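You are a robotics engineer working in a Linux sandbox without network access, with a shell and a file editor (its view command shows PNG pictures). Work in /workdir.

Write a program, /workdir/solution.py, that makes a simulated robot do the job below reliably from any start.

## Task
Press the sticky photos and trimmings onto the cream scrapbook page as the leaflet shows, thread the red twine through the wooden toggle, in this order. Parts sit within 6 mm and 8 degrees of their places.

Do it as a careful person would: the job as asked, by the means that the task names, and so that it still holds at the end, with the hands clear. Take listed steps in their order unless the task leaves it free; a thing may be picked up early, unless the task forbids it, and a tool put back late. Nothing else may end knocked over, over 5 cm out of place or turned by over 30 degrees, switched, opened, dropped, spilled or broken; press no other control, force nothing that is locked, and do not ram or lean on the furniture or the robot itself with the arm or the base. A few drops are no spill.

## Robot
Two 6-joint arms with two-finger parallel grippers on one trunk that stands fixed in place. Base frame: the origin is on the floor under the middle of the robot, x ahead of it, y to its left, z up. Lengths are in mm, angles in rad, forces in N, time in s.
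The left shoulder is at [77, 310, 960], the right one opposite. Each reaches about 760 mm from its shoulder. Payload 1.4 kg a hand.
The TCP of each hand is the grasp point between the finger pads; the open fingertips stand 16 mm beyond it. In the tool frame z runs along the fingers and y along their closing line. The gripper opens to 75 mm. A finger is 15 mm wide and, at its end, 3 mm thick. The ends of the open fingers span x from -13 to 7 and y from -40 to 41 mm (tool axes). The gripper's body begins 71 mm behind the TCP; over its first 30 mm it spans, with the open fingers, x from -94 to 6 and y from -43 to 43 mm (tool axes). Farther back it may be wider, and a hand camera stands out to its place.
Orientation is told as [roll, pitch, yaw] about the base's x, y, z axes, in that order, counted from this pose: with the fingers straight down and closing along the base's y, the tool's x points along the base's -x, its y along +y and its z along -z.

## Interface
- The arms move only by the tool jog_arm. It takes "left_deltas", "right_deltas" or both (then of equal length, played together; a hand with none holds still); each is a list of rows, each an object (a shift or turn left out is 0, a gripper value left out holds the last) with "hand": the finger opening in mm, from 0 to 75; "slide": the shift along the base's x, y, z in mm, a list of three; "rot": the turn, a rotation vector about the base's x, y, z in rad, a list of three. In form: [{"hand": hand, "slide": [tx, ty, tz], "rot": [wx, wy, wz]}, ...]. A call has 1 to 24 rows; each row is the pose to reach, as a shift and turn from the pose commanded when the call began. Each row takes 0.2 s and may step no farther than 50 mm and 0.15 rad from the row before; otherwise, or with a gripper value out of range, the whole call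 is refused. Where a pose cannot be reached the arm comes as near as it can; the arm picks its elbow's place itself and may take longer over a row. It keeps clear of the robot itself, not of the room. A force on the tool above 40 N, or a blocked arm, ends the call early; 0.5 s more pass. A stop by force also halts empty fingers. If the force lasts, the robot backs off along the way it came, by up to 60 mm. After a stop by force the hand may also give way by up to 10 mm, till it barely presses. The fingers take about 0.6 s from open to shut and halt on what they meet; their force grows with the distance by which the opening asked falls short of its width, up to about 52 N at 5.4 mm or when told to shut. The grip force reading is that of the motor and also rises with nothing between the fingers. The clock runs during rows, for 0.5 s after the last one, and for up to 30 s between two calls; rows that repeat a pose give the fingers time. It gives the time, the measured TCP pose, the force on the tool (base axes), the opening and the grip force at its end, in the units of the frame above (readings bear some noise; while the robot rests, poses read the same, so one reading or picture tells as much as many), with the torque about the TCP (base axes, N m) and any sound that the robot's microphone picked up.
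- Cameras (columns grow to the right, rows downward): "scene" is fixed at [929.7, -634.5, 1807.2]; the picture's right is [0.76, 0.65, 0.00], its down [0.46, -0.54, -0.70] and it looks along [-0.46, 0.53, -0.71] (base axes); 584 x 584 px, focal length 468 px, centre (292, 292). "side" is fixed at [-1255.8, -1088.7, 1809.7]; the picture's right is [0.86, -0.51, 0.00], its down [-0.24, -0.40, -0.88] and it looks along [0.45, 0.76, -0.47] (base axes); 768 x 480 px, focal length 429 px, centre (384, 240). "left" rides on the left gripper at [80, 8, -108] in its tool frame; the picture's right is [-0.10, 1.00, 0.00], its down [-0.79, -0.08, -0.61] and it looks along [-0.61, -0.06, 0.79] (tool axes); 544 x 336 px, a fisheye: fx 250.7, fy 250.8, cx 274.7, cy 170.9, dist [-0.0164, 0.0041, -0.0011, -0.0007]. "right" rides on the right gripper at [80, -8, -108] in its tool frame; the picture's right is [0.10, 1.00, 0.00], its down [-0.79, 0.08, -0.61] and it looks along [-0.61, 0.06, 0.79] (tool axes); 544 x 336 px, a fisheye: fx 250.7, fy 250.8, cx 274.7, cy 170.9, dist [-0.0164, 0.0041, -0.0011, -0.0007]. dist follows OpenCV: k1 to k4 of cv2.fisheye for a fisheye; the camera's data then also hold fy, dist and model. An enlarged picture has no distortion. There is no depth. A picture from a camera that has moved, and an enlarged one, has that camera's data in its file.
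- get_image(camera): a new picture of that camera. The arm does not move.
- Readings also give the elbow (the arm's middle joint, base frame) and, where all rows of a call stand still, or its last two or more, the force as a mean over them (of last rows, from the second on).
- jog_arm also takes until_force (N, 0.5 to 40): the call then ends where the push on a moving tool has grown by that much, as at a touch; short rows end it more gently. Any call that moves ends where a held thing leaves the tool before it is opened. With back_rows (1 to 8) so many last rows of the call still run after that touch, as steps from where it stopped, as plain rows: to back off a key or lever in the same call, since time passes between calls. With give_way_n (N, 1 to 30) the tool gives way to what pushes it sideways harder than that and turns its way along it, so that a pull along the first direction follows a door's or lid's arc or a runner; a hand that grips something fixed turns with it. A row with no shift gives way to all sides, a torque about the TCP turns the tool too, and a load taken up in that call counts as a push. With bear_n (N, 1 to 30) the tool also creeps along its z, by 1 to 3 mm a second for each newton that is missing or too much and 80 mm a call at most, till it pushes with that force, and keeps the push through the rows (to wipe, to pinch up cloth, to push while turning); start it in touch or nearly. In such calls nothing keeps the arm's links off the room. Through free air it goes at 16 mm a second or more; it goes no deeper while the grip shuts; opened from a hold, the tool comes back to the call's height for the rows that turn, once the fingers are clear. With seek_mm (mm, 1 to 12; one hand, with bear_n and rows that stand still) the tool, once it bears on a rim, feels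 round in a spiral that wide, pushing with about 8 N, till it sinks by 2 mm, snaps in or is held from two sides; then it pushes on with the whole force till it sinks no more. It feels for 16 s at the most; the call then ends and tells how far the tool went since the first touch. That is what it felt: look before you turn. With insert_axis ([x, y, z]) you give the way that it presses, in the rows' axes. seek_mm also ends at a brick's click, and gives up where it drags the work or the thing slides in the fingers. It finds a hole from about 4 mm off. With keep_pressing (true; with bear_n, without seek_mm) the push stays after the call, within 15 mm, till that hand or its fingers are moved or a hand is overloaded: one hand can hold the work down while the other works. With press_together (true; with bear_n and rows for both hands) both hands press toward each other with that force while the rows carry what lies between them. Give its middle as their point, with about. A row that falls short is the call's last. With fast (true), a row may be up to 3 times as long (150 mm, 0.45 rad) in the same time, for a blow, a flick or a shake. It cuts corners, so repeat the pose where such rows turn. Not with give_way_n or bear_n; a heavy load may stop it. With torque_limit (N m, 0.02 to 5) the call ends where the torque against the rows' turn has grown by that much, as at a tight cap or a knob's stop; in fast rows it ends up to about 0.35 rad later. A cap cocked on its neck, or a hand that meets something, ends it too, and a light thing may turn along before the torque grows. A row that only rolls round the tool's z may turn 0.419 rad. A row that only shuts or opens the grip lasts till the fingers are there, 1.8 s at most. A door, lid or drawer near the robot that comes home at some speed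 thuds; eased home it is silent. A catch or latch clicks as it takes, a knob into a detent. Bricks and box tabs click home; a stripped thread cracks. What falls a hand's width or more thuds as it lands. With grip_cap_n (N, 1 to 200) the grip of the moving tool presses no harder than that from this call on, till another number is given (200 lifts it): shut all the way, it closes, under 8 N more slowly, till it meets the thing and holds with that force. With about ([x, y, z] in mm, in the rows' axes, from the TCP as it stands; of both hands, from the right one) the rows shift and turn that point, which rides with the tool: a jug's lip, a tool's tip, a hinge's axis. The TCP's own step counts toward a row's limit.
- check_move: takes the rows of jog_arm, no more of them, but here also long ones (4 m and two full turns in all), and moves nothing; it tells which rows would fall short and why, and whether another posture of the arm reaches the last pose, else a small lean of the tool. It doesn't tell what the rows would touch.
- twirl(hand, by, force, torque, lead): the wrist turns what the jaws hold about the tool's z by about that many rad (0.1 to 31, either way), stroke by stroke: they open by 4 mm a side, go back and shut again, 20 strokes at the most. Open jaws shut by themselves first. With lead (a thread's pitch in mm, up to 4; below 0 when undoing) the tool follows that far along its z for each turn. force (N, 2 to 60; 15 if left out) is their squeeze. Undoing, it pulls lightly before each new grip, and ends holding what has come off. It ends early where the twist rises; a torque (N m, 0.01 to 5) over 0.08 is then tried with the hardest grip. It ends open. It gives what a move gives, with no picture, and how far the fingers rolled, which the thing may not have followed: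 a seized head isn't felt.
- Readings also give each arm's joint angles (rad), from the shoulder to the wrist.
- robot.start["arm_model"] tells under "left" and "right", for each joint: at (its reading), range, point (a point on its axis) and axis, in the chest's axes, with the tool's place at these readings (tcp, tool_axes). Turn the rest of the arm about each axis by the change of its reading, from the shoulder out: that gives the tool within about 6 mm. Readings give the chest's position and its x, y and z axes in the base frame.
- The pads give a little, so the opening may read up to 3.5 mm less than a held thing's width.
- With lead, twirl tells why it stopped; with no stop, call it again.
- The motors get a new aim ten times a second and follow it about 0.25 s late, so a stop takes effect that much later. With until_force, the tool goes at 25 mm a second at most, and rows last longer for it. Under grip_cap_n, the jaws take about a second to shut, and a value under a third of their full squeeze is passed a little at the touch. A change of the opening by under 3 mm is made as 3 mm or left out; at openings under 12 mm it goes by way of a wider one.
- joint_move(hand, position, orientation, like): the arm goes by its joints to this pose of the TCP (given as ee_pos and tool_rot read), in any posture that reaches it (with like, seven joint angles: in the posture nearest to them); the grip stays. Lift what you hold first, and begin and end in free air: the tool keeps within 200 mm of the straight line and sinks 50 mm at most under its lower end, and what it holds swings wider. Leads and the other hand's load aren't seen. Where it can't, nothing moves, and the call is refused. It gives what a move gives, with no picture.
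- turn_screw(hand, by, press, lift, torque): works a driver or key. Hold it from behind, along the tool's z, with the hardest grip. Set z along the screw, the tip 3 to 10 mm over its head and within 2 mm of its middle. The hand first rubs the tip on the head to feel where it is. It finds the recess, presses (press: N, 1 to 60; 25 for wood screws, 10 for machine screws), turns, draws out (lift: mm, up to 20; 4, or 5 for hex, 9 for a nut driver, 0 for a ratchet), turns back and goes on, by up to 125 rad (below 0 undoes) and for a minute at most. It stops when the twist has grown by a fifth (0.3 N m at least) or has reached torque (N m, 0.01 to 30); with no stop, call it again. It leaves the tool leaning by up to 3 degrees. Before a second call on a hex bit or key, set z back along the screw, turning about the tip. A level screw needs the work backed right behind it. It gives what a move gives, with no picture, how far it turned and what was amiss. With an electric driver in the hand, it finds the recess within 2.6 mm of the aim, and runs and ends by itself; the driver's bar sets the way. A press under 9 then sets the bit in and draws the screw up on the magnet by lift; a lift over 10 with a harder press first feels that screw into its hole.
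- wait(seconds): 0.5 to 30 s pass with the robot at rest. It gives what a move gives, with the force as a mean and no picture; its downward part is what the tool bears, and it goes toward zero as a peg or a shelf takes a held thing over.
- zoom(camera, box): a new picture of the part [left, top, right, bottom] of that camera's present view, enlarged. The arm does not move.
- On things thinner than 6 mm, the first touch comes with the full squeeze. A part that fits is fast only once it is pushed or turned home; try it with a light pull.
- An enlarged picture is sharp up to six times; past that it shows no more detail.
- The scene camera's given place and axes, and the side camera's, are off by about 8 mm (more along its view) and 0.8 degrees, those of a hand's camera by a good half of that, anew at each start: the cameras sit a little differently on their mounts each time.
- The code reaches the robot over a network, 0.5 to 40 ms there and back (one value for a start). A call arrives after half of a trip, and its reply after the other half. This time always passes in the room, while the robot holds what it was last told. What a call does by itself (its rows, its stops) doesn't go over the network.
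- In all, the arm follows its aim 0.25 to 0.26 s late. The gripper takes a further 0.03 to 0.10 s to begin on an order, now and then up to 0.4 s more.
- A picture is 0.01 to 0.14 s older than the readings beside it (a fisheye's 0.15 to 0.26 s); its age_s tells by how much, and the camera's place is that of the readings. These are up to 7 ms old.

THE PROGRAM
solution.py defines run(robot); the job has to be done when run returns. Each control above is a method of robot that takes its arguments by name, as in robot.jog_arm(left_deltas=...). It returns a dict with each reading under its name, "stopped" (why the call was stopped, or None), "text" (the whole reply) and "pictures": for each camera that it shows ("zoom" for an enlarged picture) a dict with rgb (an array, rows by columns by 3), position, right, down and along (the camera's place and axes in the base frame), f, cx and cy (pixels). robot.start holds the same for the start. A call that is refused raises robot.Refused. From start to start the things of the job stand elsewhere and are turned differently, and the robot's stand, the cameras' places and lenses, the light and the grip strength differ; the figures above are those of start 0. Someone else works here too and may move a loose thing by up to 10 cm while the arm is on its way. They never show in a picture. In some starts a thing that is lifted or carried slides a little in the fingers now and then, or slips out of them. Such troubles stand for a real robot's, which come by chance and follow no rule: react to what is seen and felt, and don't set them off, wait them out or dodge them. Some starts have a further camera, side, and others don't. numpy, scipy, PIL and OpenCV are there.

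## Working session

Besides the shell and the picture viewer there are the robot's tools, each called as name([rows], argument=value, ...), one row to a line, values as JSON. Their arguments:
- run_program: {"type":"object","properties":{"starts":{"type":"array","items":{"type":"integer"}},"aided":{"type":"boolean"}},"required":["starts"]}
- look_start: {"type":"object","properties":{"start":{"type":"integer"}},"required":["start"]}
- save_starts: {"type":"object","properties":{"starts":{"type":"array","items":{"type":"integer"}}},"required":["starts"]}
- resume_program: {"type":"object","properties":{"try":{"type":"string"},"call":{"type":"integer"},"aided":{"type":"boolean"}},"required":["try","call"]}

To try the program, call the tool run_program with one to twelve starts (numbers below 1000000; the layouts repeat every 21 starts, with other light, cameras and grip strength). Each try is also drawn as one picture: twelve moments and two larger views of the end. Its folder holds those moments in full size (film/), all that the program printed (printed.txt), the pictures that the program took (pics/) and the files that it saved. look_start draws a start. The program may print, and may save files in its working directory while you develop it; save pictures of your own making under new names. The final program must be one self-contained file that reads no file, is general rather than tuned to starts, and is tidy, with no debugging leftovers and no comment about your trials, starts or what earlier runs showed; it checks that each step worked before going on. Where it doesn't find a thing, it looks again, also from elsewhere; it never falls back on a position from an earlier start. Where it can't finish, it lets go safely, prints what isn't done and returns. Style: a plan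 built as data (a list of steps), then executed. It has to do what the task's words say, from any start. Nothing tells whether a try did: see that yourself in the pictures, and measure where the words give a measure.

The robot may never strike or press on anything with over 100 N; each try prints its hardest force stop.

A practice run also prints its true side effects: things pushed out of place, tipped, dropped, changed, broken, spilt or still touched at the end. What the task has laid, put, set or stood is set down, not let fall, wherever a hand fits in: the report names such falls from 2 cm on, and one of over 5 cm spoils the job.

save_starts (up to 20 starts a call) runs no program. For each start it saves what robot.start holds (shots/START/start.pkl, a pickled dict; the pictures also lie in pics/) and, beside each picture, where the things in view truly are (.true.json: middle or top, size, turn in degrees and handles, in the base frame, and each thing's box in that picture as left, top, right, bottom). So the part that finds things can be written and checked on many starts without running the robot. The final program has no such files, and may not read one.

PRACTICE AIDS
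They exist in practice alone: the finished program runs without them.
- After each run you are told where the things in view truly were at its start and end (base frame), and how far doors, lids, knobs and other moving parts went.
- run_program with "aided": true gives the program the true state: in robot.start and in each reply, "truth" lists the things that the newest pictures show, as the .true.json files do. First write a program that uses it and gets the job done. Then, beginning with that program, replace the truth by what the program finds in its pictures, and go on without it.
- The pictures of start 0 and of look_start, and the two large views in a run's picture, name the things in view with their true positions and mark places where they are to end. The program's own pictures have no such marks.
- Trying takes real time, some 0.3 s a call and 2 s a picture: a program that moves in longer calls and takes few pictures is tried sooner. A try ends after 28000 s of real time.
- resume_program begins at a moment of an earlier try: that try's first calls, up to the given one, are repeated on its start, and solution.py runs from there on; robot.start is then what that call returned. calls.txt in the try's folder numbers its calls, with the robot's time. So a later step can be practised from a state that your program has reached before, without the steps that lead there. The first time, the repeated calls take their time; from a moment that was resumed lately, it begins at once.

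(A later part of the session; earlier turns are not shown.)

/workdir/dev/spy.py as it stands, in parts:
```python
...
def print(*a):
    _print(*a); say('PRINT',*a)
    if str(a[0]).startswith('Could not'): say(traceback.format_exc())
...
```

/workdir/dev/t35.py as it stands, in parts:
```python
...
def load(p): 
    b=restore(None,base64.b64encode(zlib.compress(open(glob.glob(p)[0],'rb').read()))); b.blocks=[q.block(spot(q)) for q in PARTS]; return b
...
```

```bash
cd /workdir && sed -n 92,160p runs/037_start33/trace.txt | cut -c1-230; cat runs/037_start33/printed.txt | tail
```

```text
 399   426   push True right [110.2 119.    6.4  24.6  29.7] F [-3.8 -1.6 16.8]
 403   429   rest pink heart [107.2 116.8   2.   11.5   0. ] true [107. 116.   5.  12.   0.]
 403   429 DONE pink heart off [ 1.2  0.8  0.  -0.5  0. ] true [1. 0. 3. 0. 0.]
 403   429 route title banner right hand [ 0.   1.8  4.  90.  37.5] to [106.   0.   2.   0.   0.] lean 5 14
 408   435   rest title banner [-25.4 240.9  -0.   -2.3   0. ] true [-22. 231.   8.  -2.  13.]
 408   435   pick False open 47.6 miss [35.4 25.9 39. ]
 408   435 route title banner right hand [  0.  -24.    2.7  90.   20. ] to [106.   0.   2.   0.   0.] lean 5 14
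 412   438   rest title banner [-22.  231.1   5.3  -2.3  12.7] true [-22. 231.   8.  -2.  13.]
 412   438   pick False open 47.6 miss [-2.5  8.8 32.7]
 412   438 route title banner right hand [ 0.   0.3  1.4 90.   5. ] to [106.   0.   2.   0.   0.] lean 10 14
 417   442   rest title banner [-22.3 231.4   5.5  -2.2   9.8] true [-22. 231.   8.  -2.  13.]
 431   457 STOP jog_arm stopped in row 3 (right hand): the force on the tool passed its limit at 40 N (the readings are from after the stop); the commanded pose is now the measured one
 431   457   pick False open 47.6 miss [0.7 1.3 0.3]
 432   458 route title banner right hand [ 0.   0.5  1.9 90.  10. ] to [106.   0.   2.   0.   0.] lean 10 14
 437   462   rest title banner [-22.1 231.8   4.8  -2.3  12.1] true [-22. 231.   8.  -2.  13.]
 446   472   pick True open 33.3 miss [ 1.1 -0.8  1.8]
 451   478   held title banner [107.5  -0.1  24.1  -0.2  13. ] moved [-0.  -0.4  0.1 -0.5 -2.7 -0.2] true [107.   0.  27.   0.  13.]
 457   482   held title banner [105.8   0.8   9.7   0.2  10.3] moved [-0.   0.1 -0.1  0.1 -0.6 -0. ] true [106.   1.  13.   0.  10.]
 463   489   set True open 45.2
 467   491   rest title banner [105.6  -0.3   2.1   0.2   0.1] true [106.   0.   5.   0.   0.]
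 484   512   push True right [109.3  -0.2   6.9  13.4  19.6] F [-2.3 -0.  15.2]
 488   515   rest title banner [106.3  -0.2   2.   -0.    0.1] true [106.   0.   5.   0.   0.]
 488   515 DONE title banner off [ 0.3 -0.2  0.  -0.   0.1] true [0. 0. 3. 0. 0.]
 488   515 route wooden toggle right hand [0.3 0.  6.4 0.  5. ] to [-80.  88.   2.   0.   0.] lean 0 14
 492   520   spot wooden toggle 0.00 None
 496   529   spot wooden toggle 1.38 [-109.6  222.7    8.3   -1.2    0.4]
 498   532   spot wooden toggle 1.40 [-99.7 214.3   7.9  -2.    0.2]
 501   537   spot wooden toggle 0.00 None
 501   537   pick False open 54.4 miss [-103.  -476.8  194.9]
 501   537 route wooden toggle right hand [0. 0. 6. 0. 0.] to [-80.  88.   2.   0.   0.] lean 0 14
 505   546   spot wooden toggle 1.34 [-110.8  221.1    8.2   -1.1    0.4]
 506   546   rest wooden toggle None true [-102.  220.    6.   -2.  106.]
 512   558   spot wooden toggle 1.48 [-101.8  217.3    1.8   -2.9    0.3]
 515   563   spot wooden toggle 0.00 None
 515   563   pick False open 54.4 miss [-101.4 -478.2  199.6]
 515   563 route wooden toggle right hand [0. 0. 6. 0. 0.] to [-80.  88.   2.   0.   0.] lean 0 14
 520   572   rest wooden toggle None true [-102.  220.    6.   -2.  106.]
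 525   581   spot wooden toggle 1.39 [-109.6  222.     8.1    0.8    0.4]
 527   584   spot wooden toggle 1.47 [-101.8  217.4    2.1   -2.3    0.3]
 530   589   spot wooden toggle 0.00 None
 530   589   pick False open 54.4 miss [-102.8 -478.9  199.9]
 530   589 route wooden toggle right hand [0. 0. 6. 0. 0.] to [-80.  88.   2.   0.   0.] lean 0 14
 534   598   spot wooden toggle 1.35 [-110.6  220.7    7.7   -1.8    0.2]
 535   598   rest wooden toggle None true [-102.  220.    6.   -2.  106.]
 539   606   spot wooden toggle 1.37 [-109.6  222.3    8.2   -0.9    0.5]
 541   610   spot wooden toggle 1.40 [-99.6 214.2   8.   -1.9   0.3]
 544   615   spot wooden toggle 0.00 None
 544   615   pick False open 54.4 miss [-104.  -475.9  195.2]
 544   615 route wooden toggle right hand [0. 0. 6. 0. 0.] to [-80.  88.   2.   0.   0.] lean 0 14
 549   624   rest wooden toggle None true [-102.  220.    6.   -2.  106.]
 554   633   spot wooden toggle 1.47 [-109.7  222.1    8.2   -4.3    0.4]
 557   636   spot wooden toggle 0.00 None
 557   636   pick False open 54.4 miss [ -94.8 -483.3  195.1]
 557   636 route wooden toggle right hand [0. 0. 6. 0. 0.] to [-80.  88.   2.   0.   0.] lean 0 14
 562   645   rest wooden toggle [-110.8  218.9    8.    -2.5    0. ] true [-102.  220.    6.   -2.  106.]
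 567   651   pick False open 35.4 miss [-1.4  0.1 -1.3]
 571   655 route wooden toggle right hand [0. 0. 6. 0. 0.] to [-80.  88.   2.   0.   0.] lean 0 14
 575   658   rest wooden toggle [-110.9  221.7    8.    -2.5    0. ] true [-102.  220.    6.   -2.  106.]
 580   664   pick False open 34.7 miss [-0.8 -0.5 -1. ]
 586   671 route wooden toggle right hand [0. 0. 6. 0. 0.] to [-80.  88.   2.   0.   0.] lean 0 14
 590   673   rest wooden toggle [-110.9  221.8    8.    -2.5    0.1] true [-102.  220.    6.   -2.  106.]
 606   690   pick False open 26.5 miss [2.  0.9 3.9]
 610   695 route wooden toggle right hand [0. 0. 6. 0. 0.] to [-80.  88.   2.   0.   0.] lean 0 14
 614   697   rest wooden toggle [-110.8  221.9    8.    -2.8    0. ] true [-102.  220.    6.   -2.  106.]
 624   708   pick False open 31.6 miss [-0.3  0.2 -0.7]
 638   726   spot wooden toggle 1.44 [-101.8  217.5    2.1   -1.5    0.3]
 641   733   spot wooden toggle 0.00 None
 641   733 PRINT Could not press the wooden toggle onto the page: no hand brings it to its place
 641   733 Traceback (most recent call last):
Could not press the wooden toggle onto the page: no hand brings it to its place
Could not press the wooden toggle onto the page: no hand brings it to its place
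Could not press the wooden toggle onto the page: the wooden toggle does not stay in its place
Not done: press the wooden toggle onto the page; press the blue button onto the page; press the green button onto the page; check the page before threading; take the twine; put the twine's tip through the toggle; feed the twine through the toggle; check the finished page; check the twine; take the hands away
```

View /workdir/runs/037_start33/film.png

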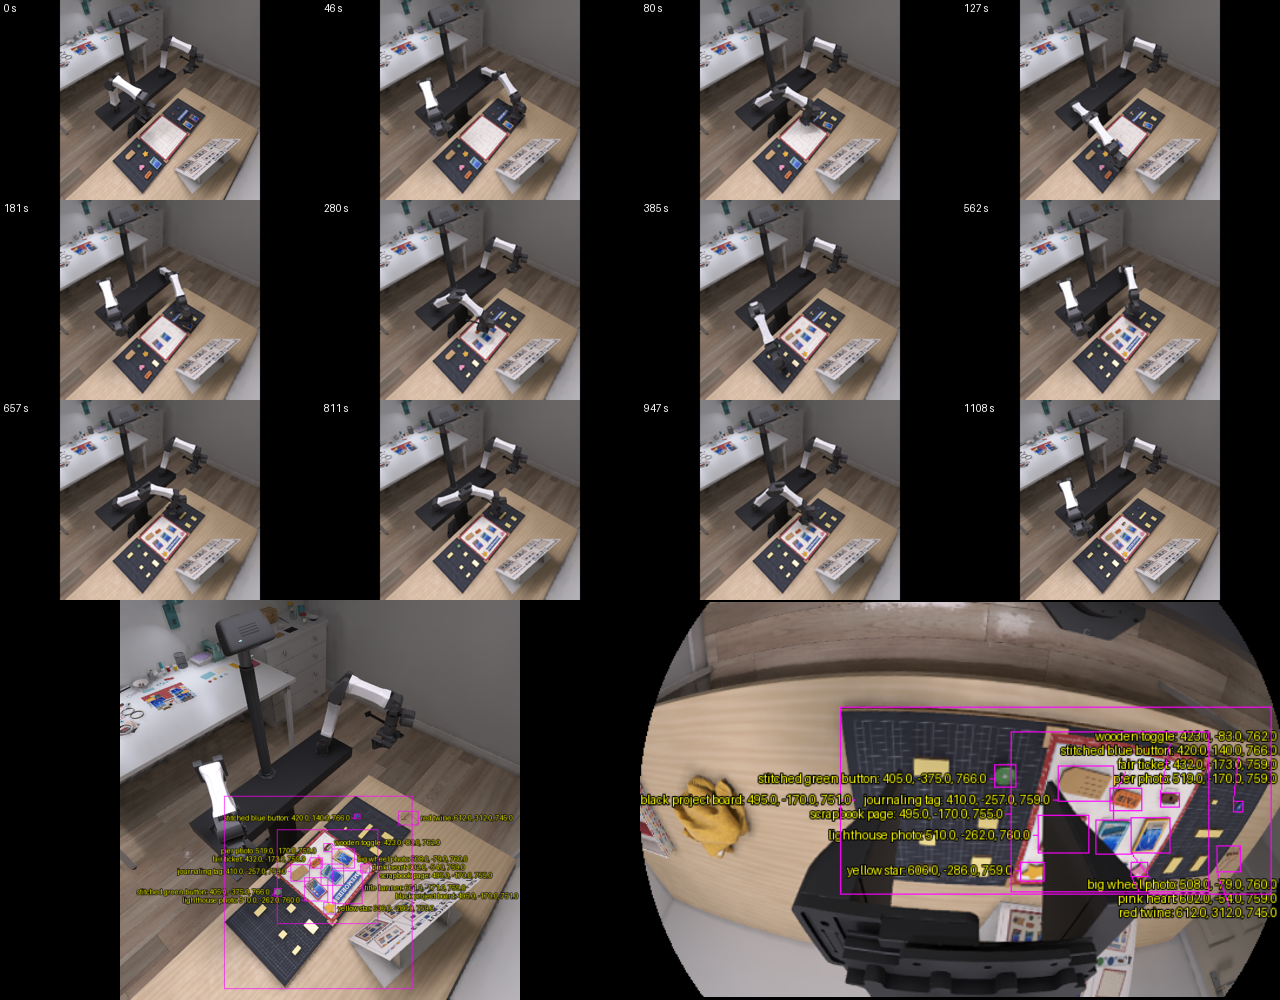

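```bash
cd /workdir && cat > dev/t38.py <<'E'
import pickle,sys,numpy as np
run=sys.argv[1]; thr=float(sys.argv[2]) if len(sys.argv)>2 else 3
calls=pickle.load(open(f'runs/{run}/calls.pkl','rb')); st=pickle.load(open(f'runs/{run}/start.pkl','rb'))
last={t['name']:(0,t) for t in st['truth']}
page=np.array(last['wooden toggle'][1]['centre'])+[75,-220,-18]
def f(t): return np.r_[np.array(t['centre'])-page,t.get('yaw',0),t.get('tilt',0)].round()
for n,k,kw,r in calls:
    for t in r.get('truth',[]):
        if 'centre' not in t: continue
        m,p=last.get(t['name'],(0,t))
        if np.abs(f(t)-f(p)).max()>thr and (len(sys.argv)<4 or any(s in t['name'] for s in sys.argv[3].split(','))):
            print(f"{m}->{n} t={r.get('t')}",t['name'],f(p),'->',f(t),'| L',(np.array(r['left_ee_pos'])-page).round(),'R',(np.array(r['right_ee_pos'])-page).round())
        last[t['name']]=(n,t)
E
python dev/t38.py 037_start33 3 toggle,banner | head -20; echo; python dev/t38.py 037_start23 3 wheel,pier; sed -n 1,30p runs/037_start33/trace.txt | cut -c1-160
```

```text
40->41 t=55.1 title banner [  5. 270.  12. -90.   0.] -> [-22. 231.   8. -92.  13.] | L [-86. 109.  61.] R [-201. -264.  225.]
40->41 t=55.1 wooden toggle [-75. 220.  18. -90.   0.] -> [-102.  220.    6.  -92.  106.] | L [-86. 109.  61.] R [-201. -264.  225.]
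446->447 t=473.0 title banner [-21. 231.   8. -92.  15.] -> [-23. 229.  18. -92.  14.] | L [-181.  597.  226.] R [-26. 229.  35.]
447->448 t=476.6 title banner [-23. 229.  18. -92.  14.] -> [107.   0.  28. -90.  13.] | L [-181.  597.  226.] R [105.  -3.  43.]
451->452 t=479.0 title banner [107.   0.  27. -90.  13.] -> [105.   1.  12. -90.  10.] | L [-181.  597.  226.] R [103.  -2.  27.]
462->463 t=488.8 title banner [106.   0.   8. -90.   9.] -> [106.   0.   5. -90.   0.] | L [-181.  597.  226.] R [104.  -3.  23.]
816->817 t=939.9 wooden toggle [-102.  221.    6.  -92.  106.] -> [-103.  220.   17.  -92.  105.] | L [-185.  597.  223.] R [-111.  223.   35.]
817->818 t=942.0 wooden toggle [-103.  220.   17.  -92.  105.] -> [-77.  91.  23. -88. 112.] | L [-185.  597.  223.] R [-84.  91.  40.]
821->822 t=944.1 wooden toggle [-77.  91.  23. -88. 112.] -> [-73.  88.  15. -88. 114.] | L [-185.  597.  223.] R [-82.  88.  31.]
827->828 t=948.5 wooden toggle [-71.  87.  13. -89. 115.] -> [-72.  87.   9. -89. 115.] | L [-185.  597.  223.] R [-81.  89.  24.]
829->830 t=950.8 wooden toggle [-72.  87.   9. -89. 115.] -> [-71.  87.   8. -89. 106.] | L [-185.  597.  223.] R [-80.  89.  25.]

117->118 t=128.2 pier photo [ 100. -215.   12.  -90.    0.] -> [  99. -215.   19.  -90.    0.] | L [-157.  556.  219.] R [  98. -216.   29.]
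118->119 t=131.3 pier photo [  99. -215.   19.  -90.    0.] -> [ 19.  -2.  25. -90.   0.] | L [-157.  556.  219.] R [18.  0. 34.]
122->123 t=133.6 pier photo [ 19.  -2.  25. -90.   0.] -> [ 25.   0.  16. -90.   1.] | L [-157.  556.  219.] R [23.  3. 24.]
129->130 t=138.6 pier photo [ 22.  -1.  14. -90.   0.] -> [ 22.  -1.   8. -90.   3.] | L [-157.  556.  219.] R [20.  2. 21.]
163->164 t=175.6 big wheel photo [100. 215.  11. -90.   0.] -> [ 97. 216.  24. -90.   1.] | L [100. 214.  40.] R [-171. -310.  219.]
164->165 t=177.9 big wheel photo [ 97. 216.  24. -90.   1.] -> [ 14.  90.  30. -84.   0.] | L [16. 88. 46.] R [-171. -310.  220.]
168->169 t=180.4 big wheel photo [ 14.  90.  30. -84.   0.] -> [ 14.  91.  10. -84.   0.] | L [16. 89. 27.] R [-171. -310.  220.]
176->177 t=186.3 big wheel photo [ 14.  90.   9. -84.   0.] -> [ 12.  92.   5. -84.   0.] | L [15. 91. 23.] R [-171. -310.  220.]
426->427 t=443.1 big wheel photo [ 15.  90.   5. -84.   0.] -> [ 23.  52.   5. -91.   0.] | L [-156.  558.  218.] R [105.  -6.  34.]
   5     3   spot lighthouse photo 1.82 [100.  311.    7.7   0.7   2.4]
   5     3   spot big wheel photo 1.80 [100.  216.    7.7   0.4   1.8]
   5     3   spot title banner 1.88 [  4.9 271.3   7.8   0.1   0.4]
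   5     3   spot wooden toggle 1.91 [-75.3 220.9   8.    0.4   0.2]
   5     3   spot blue button 1.91 [-75.2 310.6   8.   -4.    0.2]
   6     3   spot pier photo 1.84 [ 100.  -215.2    8.2   -0.1    0.2]
   6     3   spot fair ticket 1.95 [ 114.8 -309.9    7.9   -0.     0.1]
   6     3   spot journaling tag 1.95 [ -90.5 -299.9    7.8   -0.1    0.9]
   6     3   spot yellow star 1.92 [  -5.4 -214.9    8.1   -0.     0.1]
   6     3   spot pink heart 1.83 [  39.2 -305.2    8.1    0.2    0.1]
   6     3   spot green button 1.97 [ -90.6 -204.9    7.9    0.     0.1]
  15    21 calibrated right [-82.9 -14.4 125.8] [3.6 1.3]
  26    35 calibrated left [-80.4   2.8 124.5] [ 3.5 -0.6]
  26    35 route lighthouse photo left hand [ 1.   0.   2.7  0.  20. ] to [-85. 105.   2.   0.   0.] lean 0 14
  30    40   rest lighthouse photo [100.3 310.4   8.4  -0.    0. ] true [100. 310.  12.   0.   0.]
  39    50   pick True open 53.4 miss [ 1.  -0.6  3.3]
  45    57   held lighthouse photo [-84.4 105.9  41.5   0.4   1.4] moved [ 1.2 -0.3  2.1 -1.6 -0.3  0.3] true [-84. 106.  45.   0.   1.]
  49    60   held lighthouse photo [-85.5 106.9   5.9   0.3   0.5] moved [ 0. -0. -0. -0. -0. -0.] true [-85. 107.   9.   0.   1.]
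  58    70   set True open 65.3
  62    72   rest lighthouse photo [-84.8 105.6   2.4  -0.1   0.1] true [-85. 105.   5.   0.   0.]
  62    72 route lighthouse photo right hand [0. 0. 1. 0. 0.] to [ 14. -92.   2.  -6.   0.] lean 0 14
  67    81   rest lighthouse photo [-84.7 105.7   2.4  -0.1   0.2] true [-85. 105.   5.   0.   0.]
  72    86   pick True open 53.7 miss [-0.6 -0.2  1.2]
  77    92   held lighthouse photo [ 15.3 -88.1  18.7  -5.6   0.2] moved [-0.2  0.3  0.9  0.  -0.   0.1] true [ 15. -88.  22.  -6.   0.]
  83    96   held lighthouse photo [ 12.5 -92.1   7.1  -6.1   0.2] moved [-0.   0.   0.2  0.  -0.   0. ] true [ 12. -92.  10.  -6.   0.]
  88   102   set True open 65.6
  92   104   rest lighthouse photo [ 14.7 -91.8   2.3  -6.    0.2] true [ 14. -92.   6.  -6.   0.]
 104   118   push True right [ 15.7 -93.9   7.1   4.3   0.2] F [ 2.1  0.1 14.6]
 108   121   rest lighthouse photo [ 14.5 -91.8   2.2  -6.1   0. ] true [ 14. -92.   6.  -6.   0.]
 108   121 DONE lighthouse photo off [ 0.5  0.2  0.2 -0.1  0. ] true [0. 0. 4. 0. 0.]
```

```bash
cd /workdir && cat dev/t33.py; python - <<'E'
import pickle,numpy as np
np.set_printoptions(precision=1,suppress=True,linewidth=200)
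calls=pickle.load(open('runs/037_start33/calls.pkl','rb')); st=pickle.load(open('runs/037_start33/start.pkl','rb'))
page=np.array([t for t in st['truth'] if t['name']=='wooden toggle'][0]['centre'])+[75,-220,-18]
for n,k,kw,r in calls[34:47]:
    print(n,k,r.get('t'),np.array(r.get('left_ee_pos',page))-page,np.degrees(r.get('left_tool_rot',[0,0,0])),r.get('left_gripper_width'),r.get('left_wrist_force'),r.get('stopped'),r.get('sound'))
    if k=='jog_arm':
        for row in kw.get('left_deltas',[]): print('      ',np.array(row['slide']),np.degrees(row['rot']),row.get('hand'))
    for t in r.get('truth',[]):
        if any(s in t['name'] for s in('lighthouse','banner','toggle')): print('    T',t['name'],np.array(t['centre'])-page,t.get('yaw'),t.get('tilt'))
print(calls[40][3]['text'][:1500])
E
```

```text
import pickle,sys,numpy as np
np.set_printoptions(precision=1,suppress=True,linewidth=190)
run,side,lo,hi=sys.argv[1],sys.argv[2],int(sys.argv[3]),int(sys.argv[4])
for n,k,kw,r in pickle.load(open(f'runs/{run}/calls.pkl','rb')):
    if lo<=n<=hi and k in('jog_arm','wait'):
        rows=kw.get(side+'_deltas')
        print(n,k[:4],np.array(r[side+'_ee_pos']),np.degrees(r[side+'_tool_rot']),r[side+'_gripper_width'],np.array(r[side+'_wrist_force']),(len(rows),np.array(rows[-1]['slide']),rows[-1].get('hand')) if rows else '')
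35 jog_arm 45.7 [100.1 311.8  23.6] [ -1.6 -18.    3.2] 67.7 [-1.0, -0.6, -0.6] None None
       [ 8.4 -2.5 21. ] [-0.9 -2.3 -0.1] None
       [ 8.4 -2.5 21. ] [-0.9 -2.3 -0.1] None
    T lighthouse photo [100. 310.  12.] -90.0 0
    T title banner [  5. 270.  12.] -90.0 0
    T wooden toggle [-75. 220.  18.] -90.0 0
36 wait 46.8 [100.2 311.8  23.6] [ -1.6 -18.    3.2] 67.7 [0.1, -0.4, -0.4] None None
    T lighthouse photo [100. 310.  12.] -90.0 0
    T title banner [  5. 270.  12.] -90.0 0
    T wooden toggle [-75. 220.  18.] -90.0 0
37 jog_arm 47.7 [ 97.8 312.6  22.5] [ -1.4 -17.5   3.1] 67.7 [-1.0, 0.7, -0.5] None None
       [-3.9  1.4 -4. ] [0.2 0.9 0.1] None
       [-3.9  1.4 -4. ] [0.2 0.9 0.1] None
    T lighthouse photo [100. 310.  12.] -90.0 0
    T title banner [  5. 270.  12.] -90.0 0
    T wooden toggle [-75. 220.  18.] -90.0 0
38 wait 48.7 [ 97.9 312.6  22.6] [ -1.4 -17.5   3.1] 67.7 [-0.6, 0.0, -0.5] None None
    T lighthouse photo [100. 310.  12.] -90.0 0
    T title banner [  5. 270.  12.] -90.0 0
    T wooden toggle [-75. 220.  18.] -90.0 0
39 jog_arm 50.2 [ 98.6 312.   25.6] [ -1.8 -17.6   3.2] 53.4 [-3.8, 0.5, 1.3] None None
       [-1.2  0.5 -6.2] [ 0.2  0.5 -0.1] 0.0
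       [-1.2  0.5 -6.2] [ 0.2  0.5 -0.1] 0.0
       [-1.2  0.5 -6.2] [ 0.2  0.5 -0.1] 0.0
       [-1.2  0.5 -6.2] [ 0.2  0.5 -0.1] 0.0
    T lighthouse photo [100. 310.  13.] -90.0 0
    T title banner [  5. 270.  12.] -90.0 0
    T wooden toggle [-75. 220.  18.] -90.0 0
40 jog_arm 51.5 [ 96.  312.6  45. ] [ -1.3 -16.1   3.1] 53.4 [2.2, -0.1, -1.2] None None
       [-1.  -0.1  7. ] [-0.2  0.6 -0. ] None
       [-0.6 -0.2 17.5] [-0.2  0.7 -0. ] None
       [-0.3 -0.3 27.9] [-0.2  0.7 -0. ] None
       [-0.3 -0.3 27.9] [-0.2  0.7 -0. ] None
    T lighthouse photo [107. 308.  43.] -90.0 1
    T title banner [  5. 270.  12.] -90.0 0
    T wooden toggle [-75. 220.  18.] -90.0 0
41 jog_arm 55.1 [-86.  109.3  60.9] [ -0.9 -18.    2.7] 53.4 [-0.9, 1.4, -1.0] None None
       [-12.6 -15.    2.6] [ 0.2 -0.2  0.2] None
       [-25.6 -29.6   4. ] [ 0.2 -0.4  0.2] None
       [-38.6 -44.1   5.3] [ 0.2 -0.5  0.2] None
       [-51.6 -58.7   6.5] [ 0.2 -0.6  0.2] None
       [-64.6 -73.2   7.7] [ 0.2 -0.7  0.2] None
       [-77.6 -87.8   8.8] [ 0.3 -0.9  0.2] None
       [ -90.7 -102.3    9.9] [ 0.3 -1.   0.2] None
       [-103.7 -116.8   11. ] [ 0.3 -1.1  0.2] None
       [-116.8 -131.3   12. ] [ 0.3 -1.2  0.2] None
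       [-130.2 -145.5   12.9] [ 0.4 -1.2  0.2] None
       [-144.4 -159.1   13.7] [ 0.7 -1.1  0.2] None
       [-154.8 -175.9   17.9] [ 0.2 -1.7  0.2] None
       [-171.  -187.4    4.3] [ 1.5 -0.6  0.1] None
       [-184.  -201.8    5.1] [ 1.5 -0.7  0.1] None
       [-184.  -201.8    5.1] [ 1.5 -0.7  0.1] None
    T lighthouse photo [-84. 106.  45.] -90.0 2
    T title banner [-22. 231.   8.] -92.0 13
    T wooden toggle [-102.  220.    6.] -92.0 106
42 wait 56.1 [-86.  109.7  60.2] [ -0.7 -17.9   2.7] 53.4 [-1.3, 2.0, -1.0] None None
    T lighthouse photo [-84. 106.  45.] -90.0 1
    T title banner [-22. 231.   8.] -92.0 13
    T wooden toggle [-102.  220.    6.] -92.0 106
43 wait 57.2 [-86.  109.7  60.3] [ -0.8 -17.9   2.7] 53.4 [-1.2, 1.8, -0.8] None None
    T lighthouse photo [-84. 106.  45.] -90.0 1
    T title banner [-22. 231.   8.] -92.0 13
    T wooden toggle [-102.  220.    6.] -92.0 106
44 get_image None [0. 0. 0.] [0. 0. 0.] None None None None
    T lighthouse photo [-84. 106.  45.] -90.0 1
    T title banner [-22. 231.   8.] -92.0 13
    T wooden toggle [-102.  220.    6.] -92.0 106
45 zoom None [0. 0. 0.] [0. 0. 0.] None None None None
    T lighthouse photo [-84. 106.  45.] -90.0 1
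    T title banner [-22. 231.   8.] -92.0 13
    T wooden toggle [-102.  220.    6.] -92.0 106
46 jog_arm 58.9 [-87.7 109.2  24.7] [  0.6 -17.    2.1] 53.4 [-1.1, 1.8, 0.4] None None
       [ -2.9   0.6 -12.3] [ 0.2  0.6 -0.5] None
       [ -2.4   1.3 -20.9] [ 0.8  0.4 -0.4] None
       [ -2.2  -1.2 -27.9] [ 0.5  0.6 -0.6] None
       [ -1.8  -0.4 -36.7] [ 1.1  0.5 -0.5] None
       [ -1.8  -0.4 -36.7] [ 1.1  0.5 -0.5] None
    T lighthouse photo [-85. 107.   9.] -90.0 1
    T title banner [-22. 231.   8.] -92.0 13
    T wooden toggle [-102.  220.    6.] -92.0 106
47 wait 60.0 [-87.7 109.2  24.8] [  0.5 -17.    2.1] 53.4 [-0.8, 1.0, 0.9] None None
    T lighthouse photo [-85. 107.   9.] -90.0 1
    T title banner [-22. 231.   8.] -92.0 13
    T wooden toggle [-102.  220.    6.] -92.0 106
t: 55.1
left_ee_pos: [409.0, -60.7, 814.9]
left_tool_rot: [-0.016, -0.314, 0.047]
left_wrist_force: [-0.9, 1.4, -1.0]
left_torque: [-0.02, 0.01, 0.02]
left_gripper_width: 53.4
left_grip_force: 9.9
left_joint angles: [0.813, 0.934, 0.0, 1.11, 0.878, 1.798, 0.834]
left_elbow: [219.9, 130.9, 1117.2]
right_ee_pos: [294.2, -434.1, 979.4]
right_tool_rot: [0.007, -0.026, -0.021]
right_wrist_force: [0.0, 0.8, -1.0]
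right_torque: [-0.02, -0.01, -0.01]
right_gripper_width: 75.1
right_grip_force: 0.0
right_joint angles: [-0.461, 0.122, 0.0, 1.693, 1.306, 1.553, -0.44]
right_elbow: [107.1, -323.0, 1222.0]
left joints allow a turn about the tool's z of: [2.967, -1.222]
chest position: [0.0, -0.0, 960.0]
chest axes: [[1.0, 0.0, 0.0], [0.0, 1.0, 0.0], [0.0, 0.0, 1.0]]
```

```bash
cd /workdir && cat > dev/t39.py <<'E'
import pickle,numpy as np,sys
np.set_printoptions(precision=1,suppress=True,linewidth=200)
run,side,lo,hi,names=sys.argv[1],sys.argv[2],int(sys.argv[3]),int(sys.argv[4]),sys.argv[5].split(',')
calls=pickle.load(open(f'runs/{run}/calls.pkl','rb')); st=pickle.load(open(f'runs/{run}/start.pkl','rb'))
page=np.array([t for t in st['truth'] if t['name']=='wooden toggle'][0]['centre'])+[75,-220,-18]
for n,k,kw,r in calls:
  if lo<=n<=hi and k=='jog_arm':
    print(n,r.get('t'),np.array(r[side+'_ee_pos'])-page,np.degrees(r[side+'_tool_rot']),r[side+'_gripper_width'],r[side+'_wrist_force'],r.get('stopped') or '',len(kw.get(side+'_deltas',[])),
      *[(t['name'][:10],np.r_[np.array(t['centre'])-page,t.get('yaw'),t.get('tilt')].round().astype(int).tolist()) for t in r.get('truth',[]) if any(s in t['name'] for s in names)])
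E
python dev/t39.py 037_start23 right 410 440 wheel,banner; awk '$1>=400 && $1<=470' runs/037_start23/trace.txt | cut -c1-200
```

```text
410 422.7 [109.1 117.   59.6] [  0.  -24.4  31.1] 0.0 [-3.0, -1.4, 0.8]  2 ('big wheel ', [15, 90, 5, -84, 0]) ('title bann', [5, 270, 12, -90, 0])
411 425.6 [  8.  269.3  60.3] [ -1.5 -35.7  91.4] 47.9 [1.8, 0.4, -0.6]  12 ('big wheel ', [15, 90, 5, -84, 0]) ('title bann', [5, 270, 12, -90, 0])
416 429.0 [  5.1 269.9  41.3] [ -1.1 -36.   91.4] 47.9 [0.4, 0.9, 1.4]  2 ('big wheel ', [15, 90, 5, -84, 0]) ('title bann', [5, 270, 12, -90, 0])
418 431.1 [  5.4 270.7  32. ] [ -1.1 -36.1  91.4] 47.9 [0.4, -0.9, 1.0]  3 ('big wheel ', [15, 90, 5, -84, 0]) ('title bann', [5, 270, 12, -90, 0])
420 433.0 [  5.2 270.7  31.3] [ -1.  -36.1  91.4] 47.9 [-0.1, 1.0, 1.0]  2 ('big wheel ', [15, 90, 5, -84, 0]) ('title bann', [5, 270, 12, -90, 0])
423 435.9 [  4.9 270.4  30.8] [ -0.9 -36.   91.4] 47.9 [1.1, 0.3, 0.4]  2 ('big wheel ', [15, 90, 5, -84, 0]) ('title bann', [5, 270, 12, -90, 0])
425 438.3 [  5.  268.8  29.1] [ -0.6 -36.   91. ] 33.3 [0.5, 1.4, -0.2]  4 ('big wheel ', [15, 90, 5, -84, 0]) ('title bann', [5, 270, 12, -90, 0])
426 439.4 [  2.2 265.5  32.1] [  0.4 -35.2  90.4] 33.1 [-0.2, -0.1, -1.5]  3 ('big wheel ', [15, 90, 5, -84, 0]) ('title bann', [1, 267, 14, -90, 1])
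427 443.1 [104.9  -5.7  34.3] [ -0.1 -35.4  90.3] 33.3 [-0.5, 0.9, -0.4]  16 ('big wheel ', [23, 52, 5, -91, 0]) ('title bann', [103, -1, 21, -91, 1])
431 445.4 [105.5  -4.1  22.3] [ -0.4 -34.9  91.4] 33.3 [-1.2, -0.2, -0.3]  3 ('big wheel ', [23, 52, 5, -91, 0]) ('title bann', [104, -1, 9, -90, 1])
433 447.4 [106.1  -4.9  21.7] [ -0.2 -34.9  91.2] 33.3 [-3.2, -0.4, -0.3]  2 ('big wheel ', [23, 52, 5, -91, 0]) ('title bann', [105, -1, 9, -90, 1])
435 449.3 [107.8  -5.   22.8] [ -0.8 -34.6  91.6] 33.3 [-0.1, -0.6, -0.4]  2 ('big wheel ', [23, 52, 5, -91, 0]) ('title bann', [107, -2, 9, -90, 0])
439 451.5 [109.4  -5.1  21.5] [ -1.2 -34.7  91.8] 33.3 [-2.8, -0.1, -0.1]  2 ('big wheel ', [23, 52, 5, -91, 0]) ('title bann', [108, -1, 9, -90, 0])
 405   418   push True right [110.5 118.    7.3  30.3  24.4] F [-2.8 -1.2 16.5]
 409   421   rest pink heart [109.  116.6   2.   11.8   0. ] true [108. 116.   5.  12.   0.]
 409   421 DONE pink heart off [ 3.   0.6  0.  -0.2  0. ] true [2. 0. 3. 0. 0.]
 409   421 route title banner right hand [ 0.   1.7  3.9 90.  35. ] to [106.   0.   2.   0.   0.] lean 0 14
 415   428   rest title banner [  4.7 270.    8.5   0.1   0. ] true [  5. 270.  12.   0.   0.]
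 425   438   pick True open 33.3 miss [ 1.1 -1.8 -0.3]
 430   444   held title banner [103.1  -0.5  18.1  -0.8   1. ] moved [-0.3 -0.6  0.7  0.9 -0.1 -0.8] true [103.  -1.  21.  -1.   1.]
 438   450   held title banner [106.5  -0.4   6.7  -0.    0.2] moved [ 0.  -0.1 -0.  -0.  -0.   0. ] true [107.  -2.   9.   0.   0.]
 446   459   set True open 45.3
 450   461   rest title banner [107.7   0.    2.3  -0.    0. ] true [108.  -1.   5.   0.   0.]
 460   475   push True right [112.9   1.6   8.2  19.2  15.3] F [ 0.1  0.  16.7]
 464   477   rest title banner [108.1   0.    2.2  -0.1   0.1] true [108.  -1.   5.   0.   0.]
 464   477 DONE title banner off [ 2.1  0.   0.2 -0.1  0.1] true [ 2. -1.  3.  0.  0.]
 464   477 route wooden toggle left hand [0. 0. 6. 0. 0.] to [-80.  88.   2.   0.   0.] lean 0 14
 470   486   rest wooden toggle [-74.6 220.6   8.    0.1   0.1] true [-75. 220.  18.   0.   0.]
```

```bash
cd /workdir && for r in runs/03[57]_start*; do b=$(basename $r); [ -f $r/calls.pkl ] && python - $b <<'E'
import pickle,sys,numpy as np
run=sys.argv[1]
calls=pickle.load(open(f'runs/{run}/calls.pkl','rb')); st=pickle.load(open(f'runs/{run}/start.pkl','rb'))
last={t['name']:(0,t) for t in st['truth']}
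page=np.array(last['wooden toggle'][1]['centre'])+[75,-220,-18]
def f(t): return np.r_[np.array(t['centre'])-page,t.get('yaw',0),t.get('tilt',0)].round()
hands=None
for n,k,kw,r in calls:
    if 'left_ee_pos' in r:
        new=[np.array(r[s+'_ee_pos'])-page for s in('left','right')]
    for t in r.get('truth',[]):
        if 'centre' not in t or 'twine' in t['name']: continue
        m,p=last.get(t['name'],(0,t))
        if np.abs(f(t)-f(p))[:3].max()>6 and hands and min(np.linalg.norm(h-f(p)[:3]) for h in hands)>50:
            print(run,f"{m}->{n} t={r.get('t')}",t['name'],f(p),'->',f(t),'|',[h.round() for h in hands],[h.round() for h in new])
        last[t['name']]=(n,t)
    hands=new
E
done 2>&1 | cut -c1-260
```

```text
037_start23 426->427 t=443.1 big wheel photo [ 15.  90.   5. -84.   0.] -> [ 23.  52.   5. -91.   0.] | [array([-156.,  558.,  218.]), array([  2., 266.,  32.])] [array([-156.,  558.,  218.]), array([105.,  -6.,  34.])]
037_start33 40->41 t=55.1 title banner [  5. 270.  12. -90.   0.] -> [-22. 231.   8. -92.  13.] | [array([ 96., 313.,  45.]), array([-201., -264.,  225.])] [array([-86., 109.,  61.]), array([-201., -264.,  225.])]
037_start33 40->41 t=55.1 wooden toggle [-75. 220.  18. -90.   0.] -> [-102.  220.    6.  -92.  106.] | [array([ 96., 313.,  45.]), array([-201., -264.,  225.])] [array([-86., 109.,  61.]), array([-201., -264.,  225.])]
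```

```bash
cd /workdir && cat > dev/t40.py <<'E'
import pickle,sys,numpy as np,glob,os
np.set_printoptions(precision=0,suppress=True,linewidth=200)
out=[]
for d in sorted(glob.glob('runs/%s_start*'%sys.argv[1])):
    if not os.path.exists(d+'/calls.pkl'): continue
    calls=[c for c in pickle.load(open(d+'/calls.pkl','rb')) if c[1]=='jog_arm']
    for a,b,c in zip(calls,calls[1:],calls[2:]):
        if 'grip_cap_n' in a[2]:
            side='left' if 'left_deltas' in a[2] else 'right'
            if a[3][side+'_gripper_width']<10 or side+'_deltas' not in b[2]: continue
            pa,pb,pc=(np.array(x[3][side+'_ee_pos']) for x in(a,b,c))
            T=lambda x:{t['name']:np.array(t['centre'],float) for t in x[3]['truth'] if 'centre' in t}
            ta,tb,tc=T(a),T(b),T(c); name=min(ta,key=lambda k:np.linalg.norm(ta[k]-pa))
            if name in tb and name in tc: out.append((d[5:],b[0],name[:10],b[2][side+'_deltas'][-1]['slide'][2],pb-pa,tb[name]-ta[name],(tc[name]-ta[name])[2]))
for o in out:
    if abs(o[4]-o[5]).max()>4 or o[5][2]<o[6]-6: print(*o[:3],'cmd %.0f'%o[3],'read',o[4],'true',o[5],'end',o[6])
print(len(out)); z=np.array([(o[5][2],o[6]) for o in out]); print(np.percentile(z[:,0]-z[:,1],[0,5,25,50,75,95,100]))
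E
python dev/t40.py '03[57]'
```

```text
035_start10 437 title bann cmd 25 read [-2.  0. 11.] true [-2.  0. 10.] end 18.0
035_start11 450 pink heart cmd 40 read [-3. -2.  6.] true [-4. -2.  3.] end 15.0
035_start12 227 fair ticke cmd 37 read [ 1.  0. 20.] true [-1.  1. -1.] end -1.0
035_start12 376 pink heart cmd 29 read [-2.  1.  9.] true [-3.  2.  8.] end 17.0
035_start12 505 title bann cmd 41 read [-1. -2. 11.] true [-1. -2.  9.] end 22.0
035_start12 596 stitched b cmd 41 read [-1. -2. 22.] true [-1. -1. 21.] end 30.0
035_start14 131 pier photo cmd 30 read [-3.  1.  8.] true [-4.  0.  6.] end 13.0
035_start14 174 big wheel  cmd 36 read [-0.  0. 11.] true [-1.  1.  9.] end 17.0
035_start14 221 fair ticke cmd 29 read [-2.  2.  7.] true [-3.  1.  6.] end 18.0
035_start14 414 pink heart cmd 38 read [-3. -1.  8.] true [-4. -1.  6.] end 14.0
035_start14 445 pink heart cmd 22 read [-3. -2.  9.] true [-3. -2.  9.] end 17.0
035_start14 483 pink heart cmd 39 read [-4. -2.  7.] true [-5. -2.  5.] end 17.0
035_start14 627 stitched b cmd 42 read [-0. -1. 20.] true [-1. -1. 19.] end 31.0
035_start16 285 fair ticke cmd 30 read [-2.  1. 10.] true [-3.  1.  9.] end 16.0
035_start17 106 pier photo cmd 26 read [-3.  0.  7.] true [-2.  0.  6.] end 13.0
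035_start17 195 fair ticke cmd 32 read [-2. -0. 14.] true [-2.  1. 13.] end 21.0
035_start17 402 title bann cmd 27 read [-0. -2.  9.] true [-1. -1.  8.] end 17.0
035_start17 521 stitched b cmd 29 read [ 1.  0. 24.] true [ 0.  1. 24.] end 32.0
035_start18 190 big wheel  cmd 33 read [-2.  1. 10.] true [-3.  1.  8.] end 17.0
035_start18 541 title bann cmd 22 read [-2. -0. 15.] true [-2. -1. 14.] end 21.0
035_start18 636 stitched b cmd 45 read [-0. -1. 20.] true [-1. -1. 19.] end 31.0
035_start19 118 pier photo cmd 28 read [-2.  0.  7.] true [-3.  0.  5.] end 14.0
035_start19 220 fair ticke cmd 24 read [-1.  0.  8.] true [-1.  0.  7.] end 15.0
035_start19 393 title bann cmd 28 read [-2. -2.  6.] true [-3. -2.  5.] end 14.0
035_start19 430 title bann cmd 33 read [-3.  0. 12.] true [-2.  0. 12.] end 21.0
035_start19 526 stitched b cmd 40 read [-1. -2. 24.] true [-1. -1. 24.] end 31.0
035_start28 38 lighthouse cmd 38 read [-1. -1. 14.] true [-1. -1. 12.] end 19.0
035_start28 138 big wheel  cmd 34 read [-2. -2. 10.] true [-3. -2.  9.] end 19.0
035_start28 187 fair ticke cmd 26 read [-1.  0.  9.] true [-2.  0.  8.] end 16.0
035_start28 378 title bann cmd 27 read [-2. -3.  6.] true [-3. -3.  4.] end 14.0
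035_start9 395 title bann cmd 19 read [-1.  1. 12.] true [-1.  0. 11.] end 18.0
037_start16 218 big wheel  cmd 26 read [-3. -0. 11.] true [-3.  0. 10.] end 19.0
037_start16 779 stitched b cmd 36 read [-0. -2. 18.] true [-2. -2. 17.] end 28.0
037_start22 135 pier photo cmd 21 read [-3.  0.  5.] true [-3.  1.  4.] end 11.0
037_start22 226 fair ticke cmd 23 read [-1.  1.  8.] true [-2.  1.  7.] end 16.0
037_start22 308 yellow sta cmd 21 read [-2.  0. 10.] true [-1.  0.  9.] end 21.0
037_start22 454 title bann cmd 26 read [ 1.  0. 19.] true [ 1.  1. 19.] end 29.0
037_start23 426 title bann cmd 22 read [-3. -3.  3.] true [-4. -3.  2.] end 9.0
037_start23 523 stitched b cmd 37 read [-1. -3. 19.] true [-2. -3. 18.] end 29.0
037_start24 112 lighthouse cmd -37 read [  3.   5. -28.] true [0. 0. 0.] end -1.0
037_start24 185 big wheel  cmd 30 read [-3.  2. 12.] true [-3.  2. 11.] end 18.0
037_start24 379 pink heart cmd 22 read [-3.  2.  7.] true [-4.  2.  6.] end 13.0
037_start24 425 title bann cmd 20 read [ 0. -1. 10.] true [-1.  0.  8.] end 18.0
037_start27 140 big wheel  cmd 27 read [-1. -1. 13.] true [-2. -1. 11.] end 19.0
037_start27 189 fair ticke cmd 24 read [-1.  1.  9.] true [-1.  1.  8.] end 15.0
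037_start30 398 title bann cmd 19 read [-1.  0. 12.] true [-1.  0. 11.] end 18.0
037_start33 40 lighthouse cmd 28 read [-3.  1. 19.] true [ 7. -2. 30.] end 32.0
037_start33 172 big wheel  cmd 30 read [-2.  1. 10.] true [-2.  1. 10.] end 18.0
037_start33 362 pink heart cmd 22 read [-1.  0.  8.] true [-2.  1.  7.] end 14.0
037_start33 447 title bann cmd 27 read [-2. -2. 10.] true [-2. -2. 10.] end 20.0
037_start36 377 pink heart cmd 26 read [ 0. -0. 20.] true [ 0.  0. 19.] end 26.0
037_start36 441 title bann cmd 20 read [ 0.  0. 12.] true [ 0.  0. 11.] end 25.0
266
[-14. -10.  -5.  -3.   0.   2.  21.]
```

```bash
cd /workdir && cat > solution.py <<'E'
import numpy as np
def run(robot):
    def show(r,tag):
        print(tag,r['t'],np.round(np.array(r['left_ee_pos'])-[495,-170,754],1),r['left_wrist_force'],[(t['name'][:8],(np.array(t['centre'])-[495,-170,754]).round().tolist(),t.get('tilt')) for t in r.get('truth',[]) if any(s in t['name'] for s in('lighthouse','banner','toggle'))])
    show(robot.start,'start')
    for k in range(4): show(robot.wait(seconds=0.5),'wait')
    for k in range(7):
        show(robot.jog_arm(left_deltas=[{'slide':[-13,-14.7,1.3]},{'slide':[-26,-29.4,2.6]}]),'jog')
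E
```

```text
(no output)
```

resume_program(try="037_start33", call=40, aided=true)

```text
start 33: the program ran to its end; ended at 62 s after 11 calls; force stops 0; side effects: sp light is still touched; picture: runs/038_start33/film.png
truly, at the start (base frame, mm): big wheel photo middle [595.0, 45.0, 766.0], turned -90.0 degrees; pier photo middle [595.0, -385.0, 766.0], turned -90.0 degrees; lighthouse photo middle [595.0, 140.0, 766.0], turned -90.0 degrees; title banner middle [500.0, 100.0, 766.0], turned -90.0 degrees; journaling tag middle [405.0, -470.0, 766.0], turned -90.0 degrees; fair ticket middle [610.0, -480.0, 766.0], turned -90.0 degrees; pink heart middle [534.0, -475.0, 766.0], turned -90.0 degrees; yellow star middle [492.0, -385.0, 766.0], turned -90.0 degrees; stitched green button middle [405.0, -375.0, 766.0], turned -90.0 degrees; stitched blue button middle [420.0, 140.0, 766.0], turned -90.0 degrees; wooden toggle middle [420.0, 50.0, 772.0], turned -90.0 degrees; red twine middle [612.0, 312.0, 745.0]; scrapbook page middle [495.0, -170.0, 755.0], turned -90.0 degrees; black project board middle [495.0, -170.0, 751.0], turned -90.0 degrees
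truly, at the end (base frame, mm): big wheel photo middle [596.0, 35.0, 765.0], turned -73.0 degrees; pier photo middle [595.0, -385.0, 766.0], turned -90.0 degrees; lighthouse photo middle [410.0, -67.0, 802.0], turned -91.0 degrees; title banner middle [500.0, 100.0, 766.0], turned -90.0 degrees; journaling tag middle [405.0, -470.0, 766.0], turned -90.0 degrees; fair ticket middle [610.0, -480.0, 766.0], turned -90.0 degrees; pink heart middle [534.0, -475.0, 766.0], turned -90.0 degrees; yellow star middle [492.0, -385.0, 766.0], turned -90.0 degrees; stitched green button middle [405.0, -375.0, 766.0], turned -90.0 degrees; stitched blue button middle [420.0, 140.0, 766.0], turned -90.0 degrees; wooden toggle middle [420.0, 50.0, 772.0], turned -90.0 degrees; red twine middle [612.0, 312.0, 745.0]; scrapbook page middle [495.0, -170.0, 755.0], turned -90.0 degrees; black project board middle [495.0, -170.0, 751.0], turned -90.0 degrees
start 51.5 [ 96.1 312.6  45.1] [1.9, 0.0, -1.0] [('lighthou', [107.0, 308.0, 43.0], 1), ('title ba', [5.0, 270.0, 12.0], 0), ('wooden t', [-75.0, 220.0, 18.0], 0)]
wait 52.6 [ 94.9 312.3  43.5] [1.0, -0.5, -0.4] [('lighthou', [95.0, 312.0, 29.0], 2), ('title ba', [5.0, 270.0, 12.0], 0), ('wooden t', [-75.0, 220.0, 18.0], 0)]
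wait 53.6 [ 94.8 312.4  43.5] [1.1, -0.4, -0.6] [('lighthou', [95.0, 312.0, 29.0], 2), ('title ba', [5.0, 270.0, 12.0], 0), ('wooden t', [-75.0, 220.0, 18.0], 0)]
wait 54.6 [ 94.8 312.4  43.5] [1.3, -0.7, -0.8] [('lighthou', [95.0, 312.0, 29.0], 2), ('title ba', [5.0, 270.0, 12.0], 0), ('wooden t', [-75.0, 220.0, 18.0], 0)]
wait 55.7 [ 94.8 312.4  43.5] [1.2, -0.3, 0.3] [('lighthou', [95.0, 312.0, 29.0], 2), ('title ba', [5.0, 270.0, 12.0], 0), ('wooden t', [-75.0, 220.0, 18.0], 0)]
jog 56.6 [ 74.6 281.5  51. ] [1.8, -0.6, 0.9] [('lighthou', [53.0, 288.0, 17.0], 4), ('title ba', [5.0, 270.0, 12.0], 0), ('wooden t', [-75.0, 220.0, 18.0], 0)]
jog 57.5 [ 48.3 259.   49.2] [2.5, 0.0, 1.0] [('lighthou', [33.0, 267.0, 18.0], 9), ('title ba', [5.0, 270.0, 12.0], 0), ('wooden t', [-75.0, 220.0, 18.0], 0)]
jog 58.5 [ 17.1 225.7  50.2] [2.0, -1.0, 0.2] [('lighthou', [18.0, 224.0, 35.0], 7), ('title ba', [5.0, 270.0, 12.0], 0), ('wooden t', [-75.0, 220.0, 18.0], 0)]
jog 59.4 [ -8.4 195.4  53.1] [-0.5, 0.6, -0.8] [('lighthou', [-7.0, 193.0, 38.0], 7), ('title ba', [5.0, 270.0, 12.0], 0), ('wooden t', [-75.0, 220.0, 18.0], 0)]
jog 60.4 [-32.8 164.8  55.1] [1.5, -1.1, 0.1] [('lighthou', [-32.0, 161.0, 40.0], 7), ('title ba', [5.0, 270.0, 12.0], 0), ('wooden t', [-75.0, 220.0, 18.0], 0)]
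jog 61.5 [-59.4 135.6  57.8] [2.5, -1.8, -0.3] [('lighthou', [-58.0, 133.0, 41.0], 7), ('title ba', [5.0, 270.0, 12.0], 0), ('wooden t', [-75.0, 220.0, 18.0], 0)]
jog 62.5 [-85.3 107.   65. ] [-1.1, 1.1, -0.3] [('lighthou', [-85.0, 103.0, 48.0], 6), ('title ba', [5.0, 270.0, 12.0], 0), ('wooden t', [-75.0, 220.0, 18.0], 0)]
```

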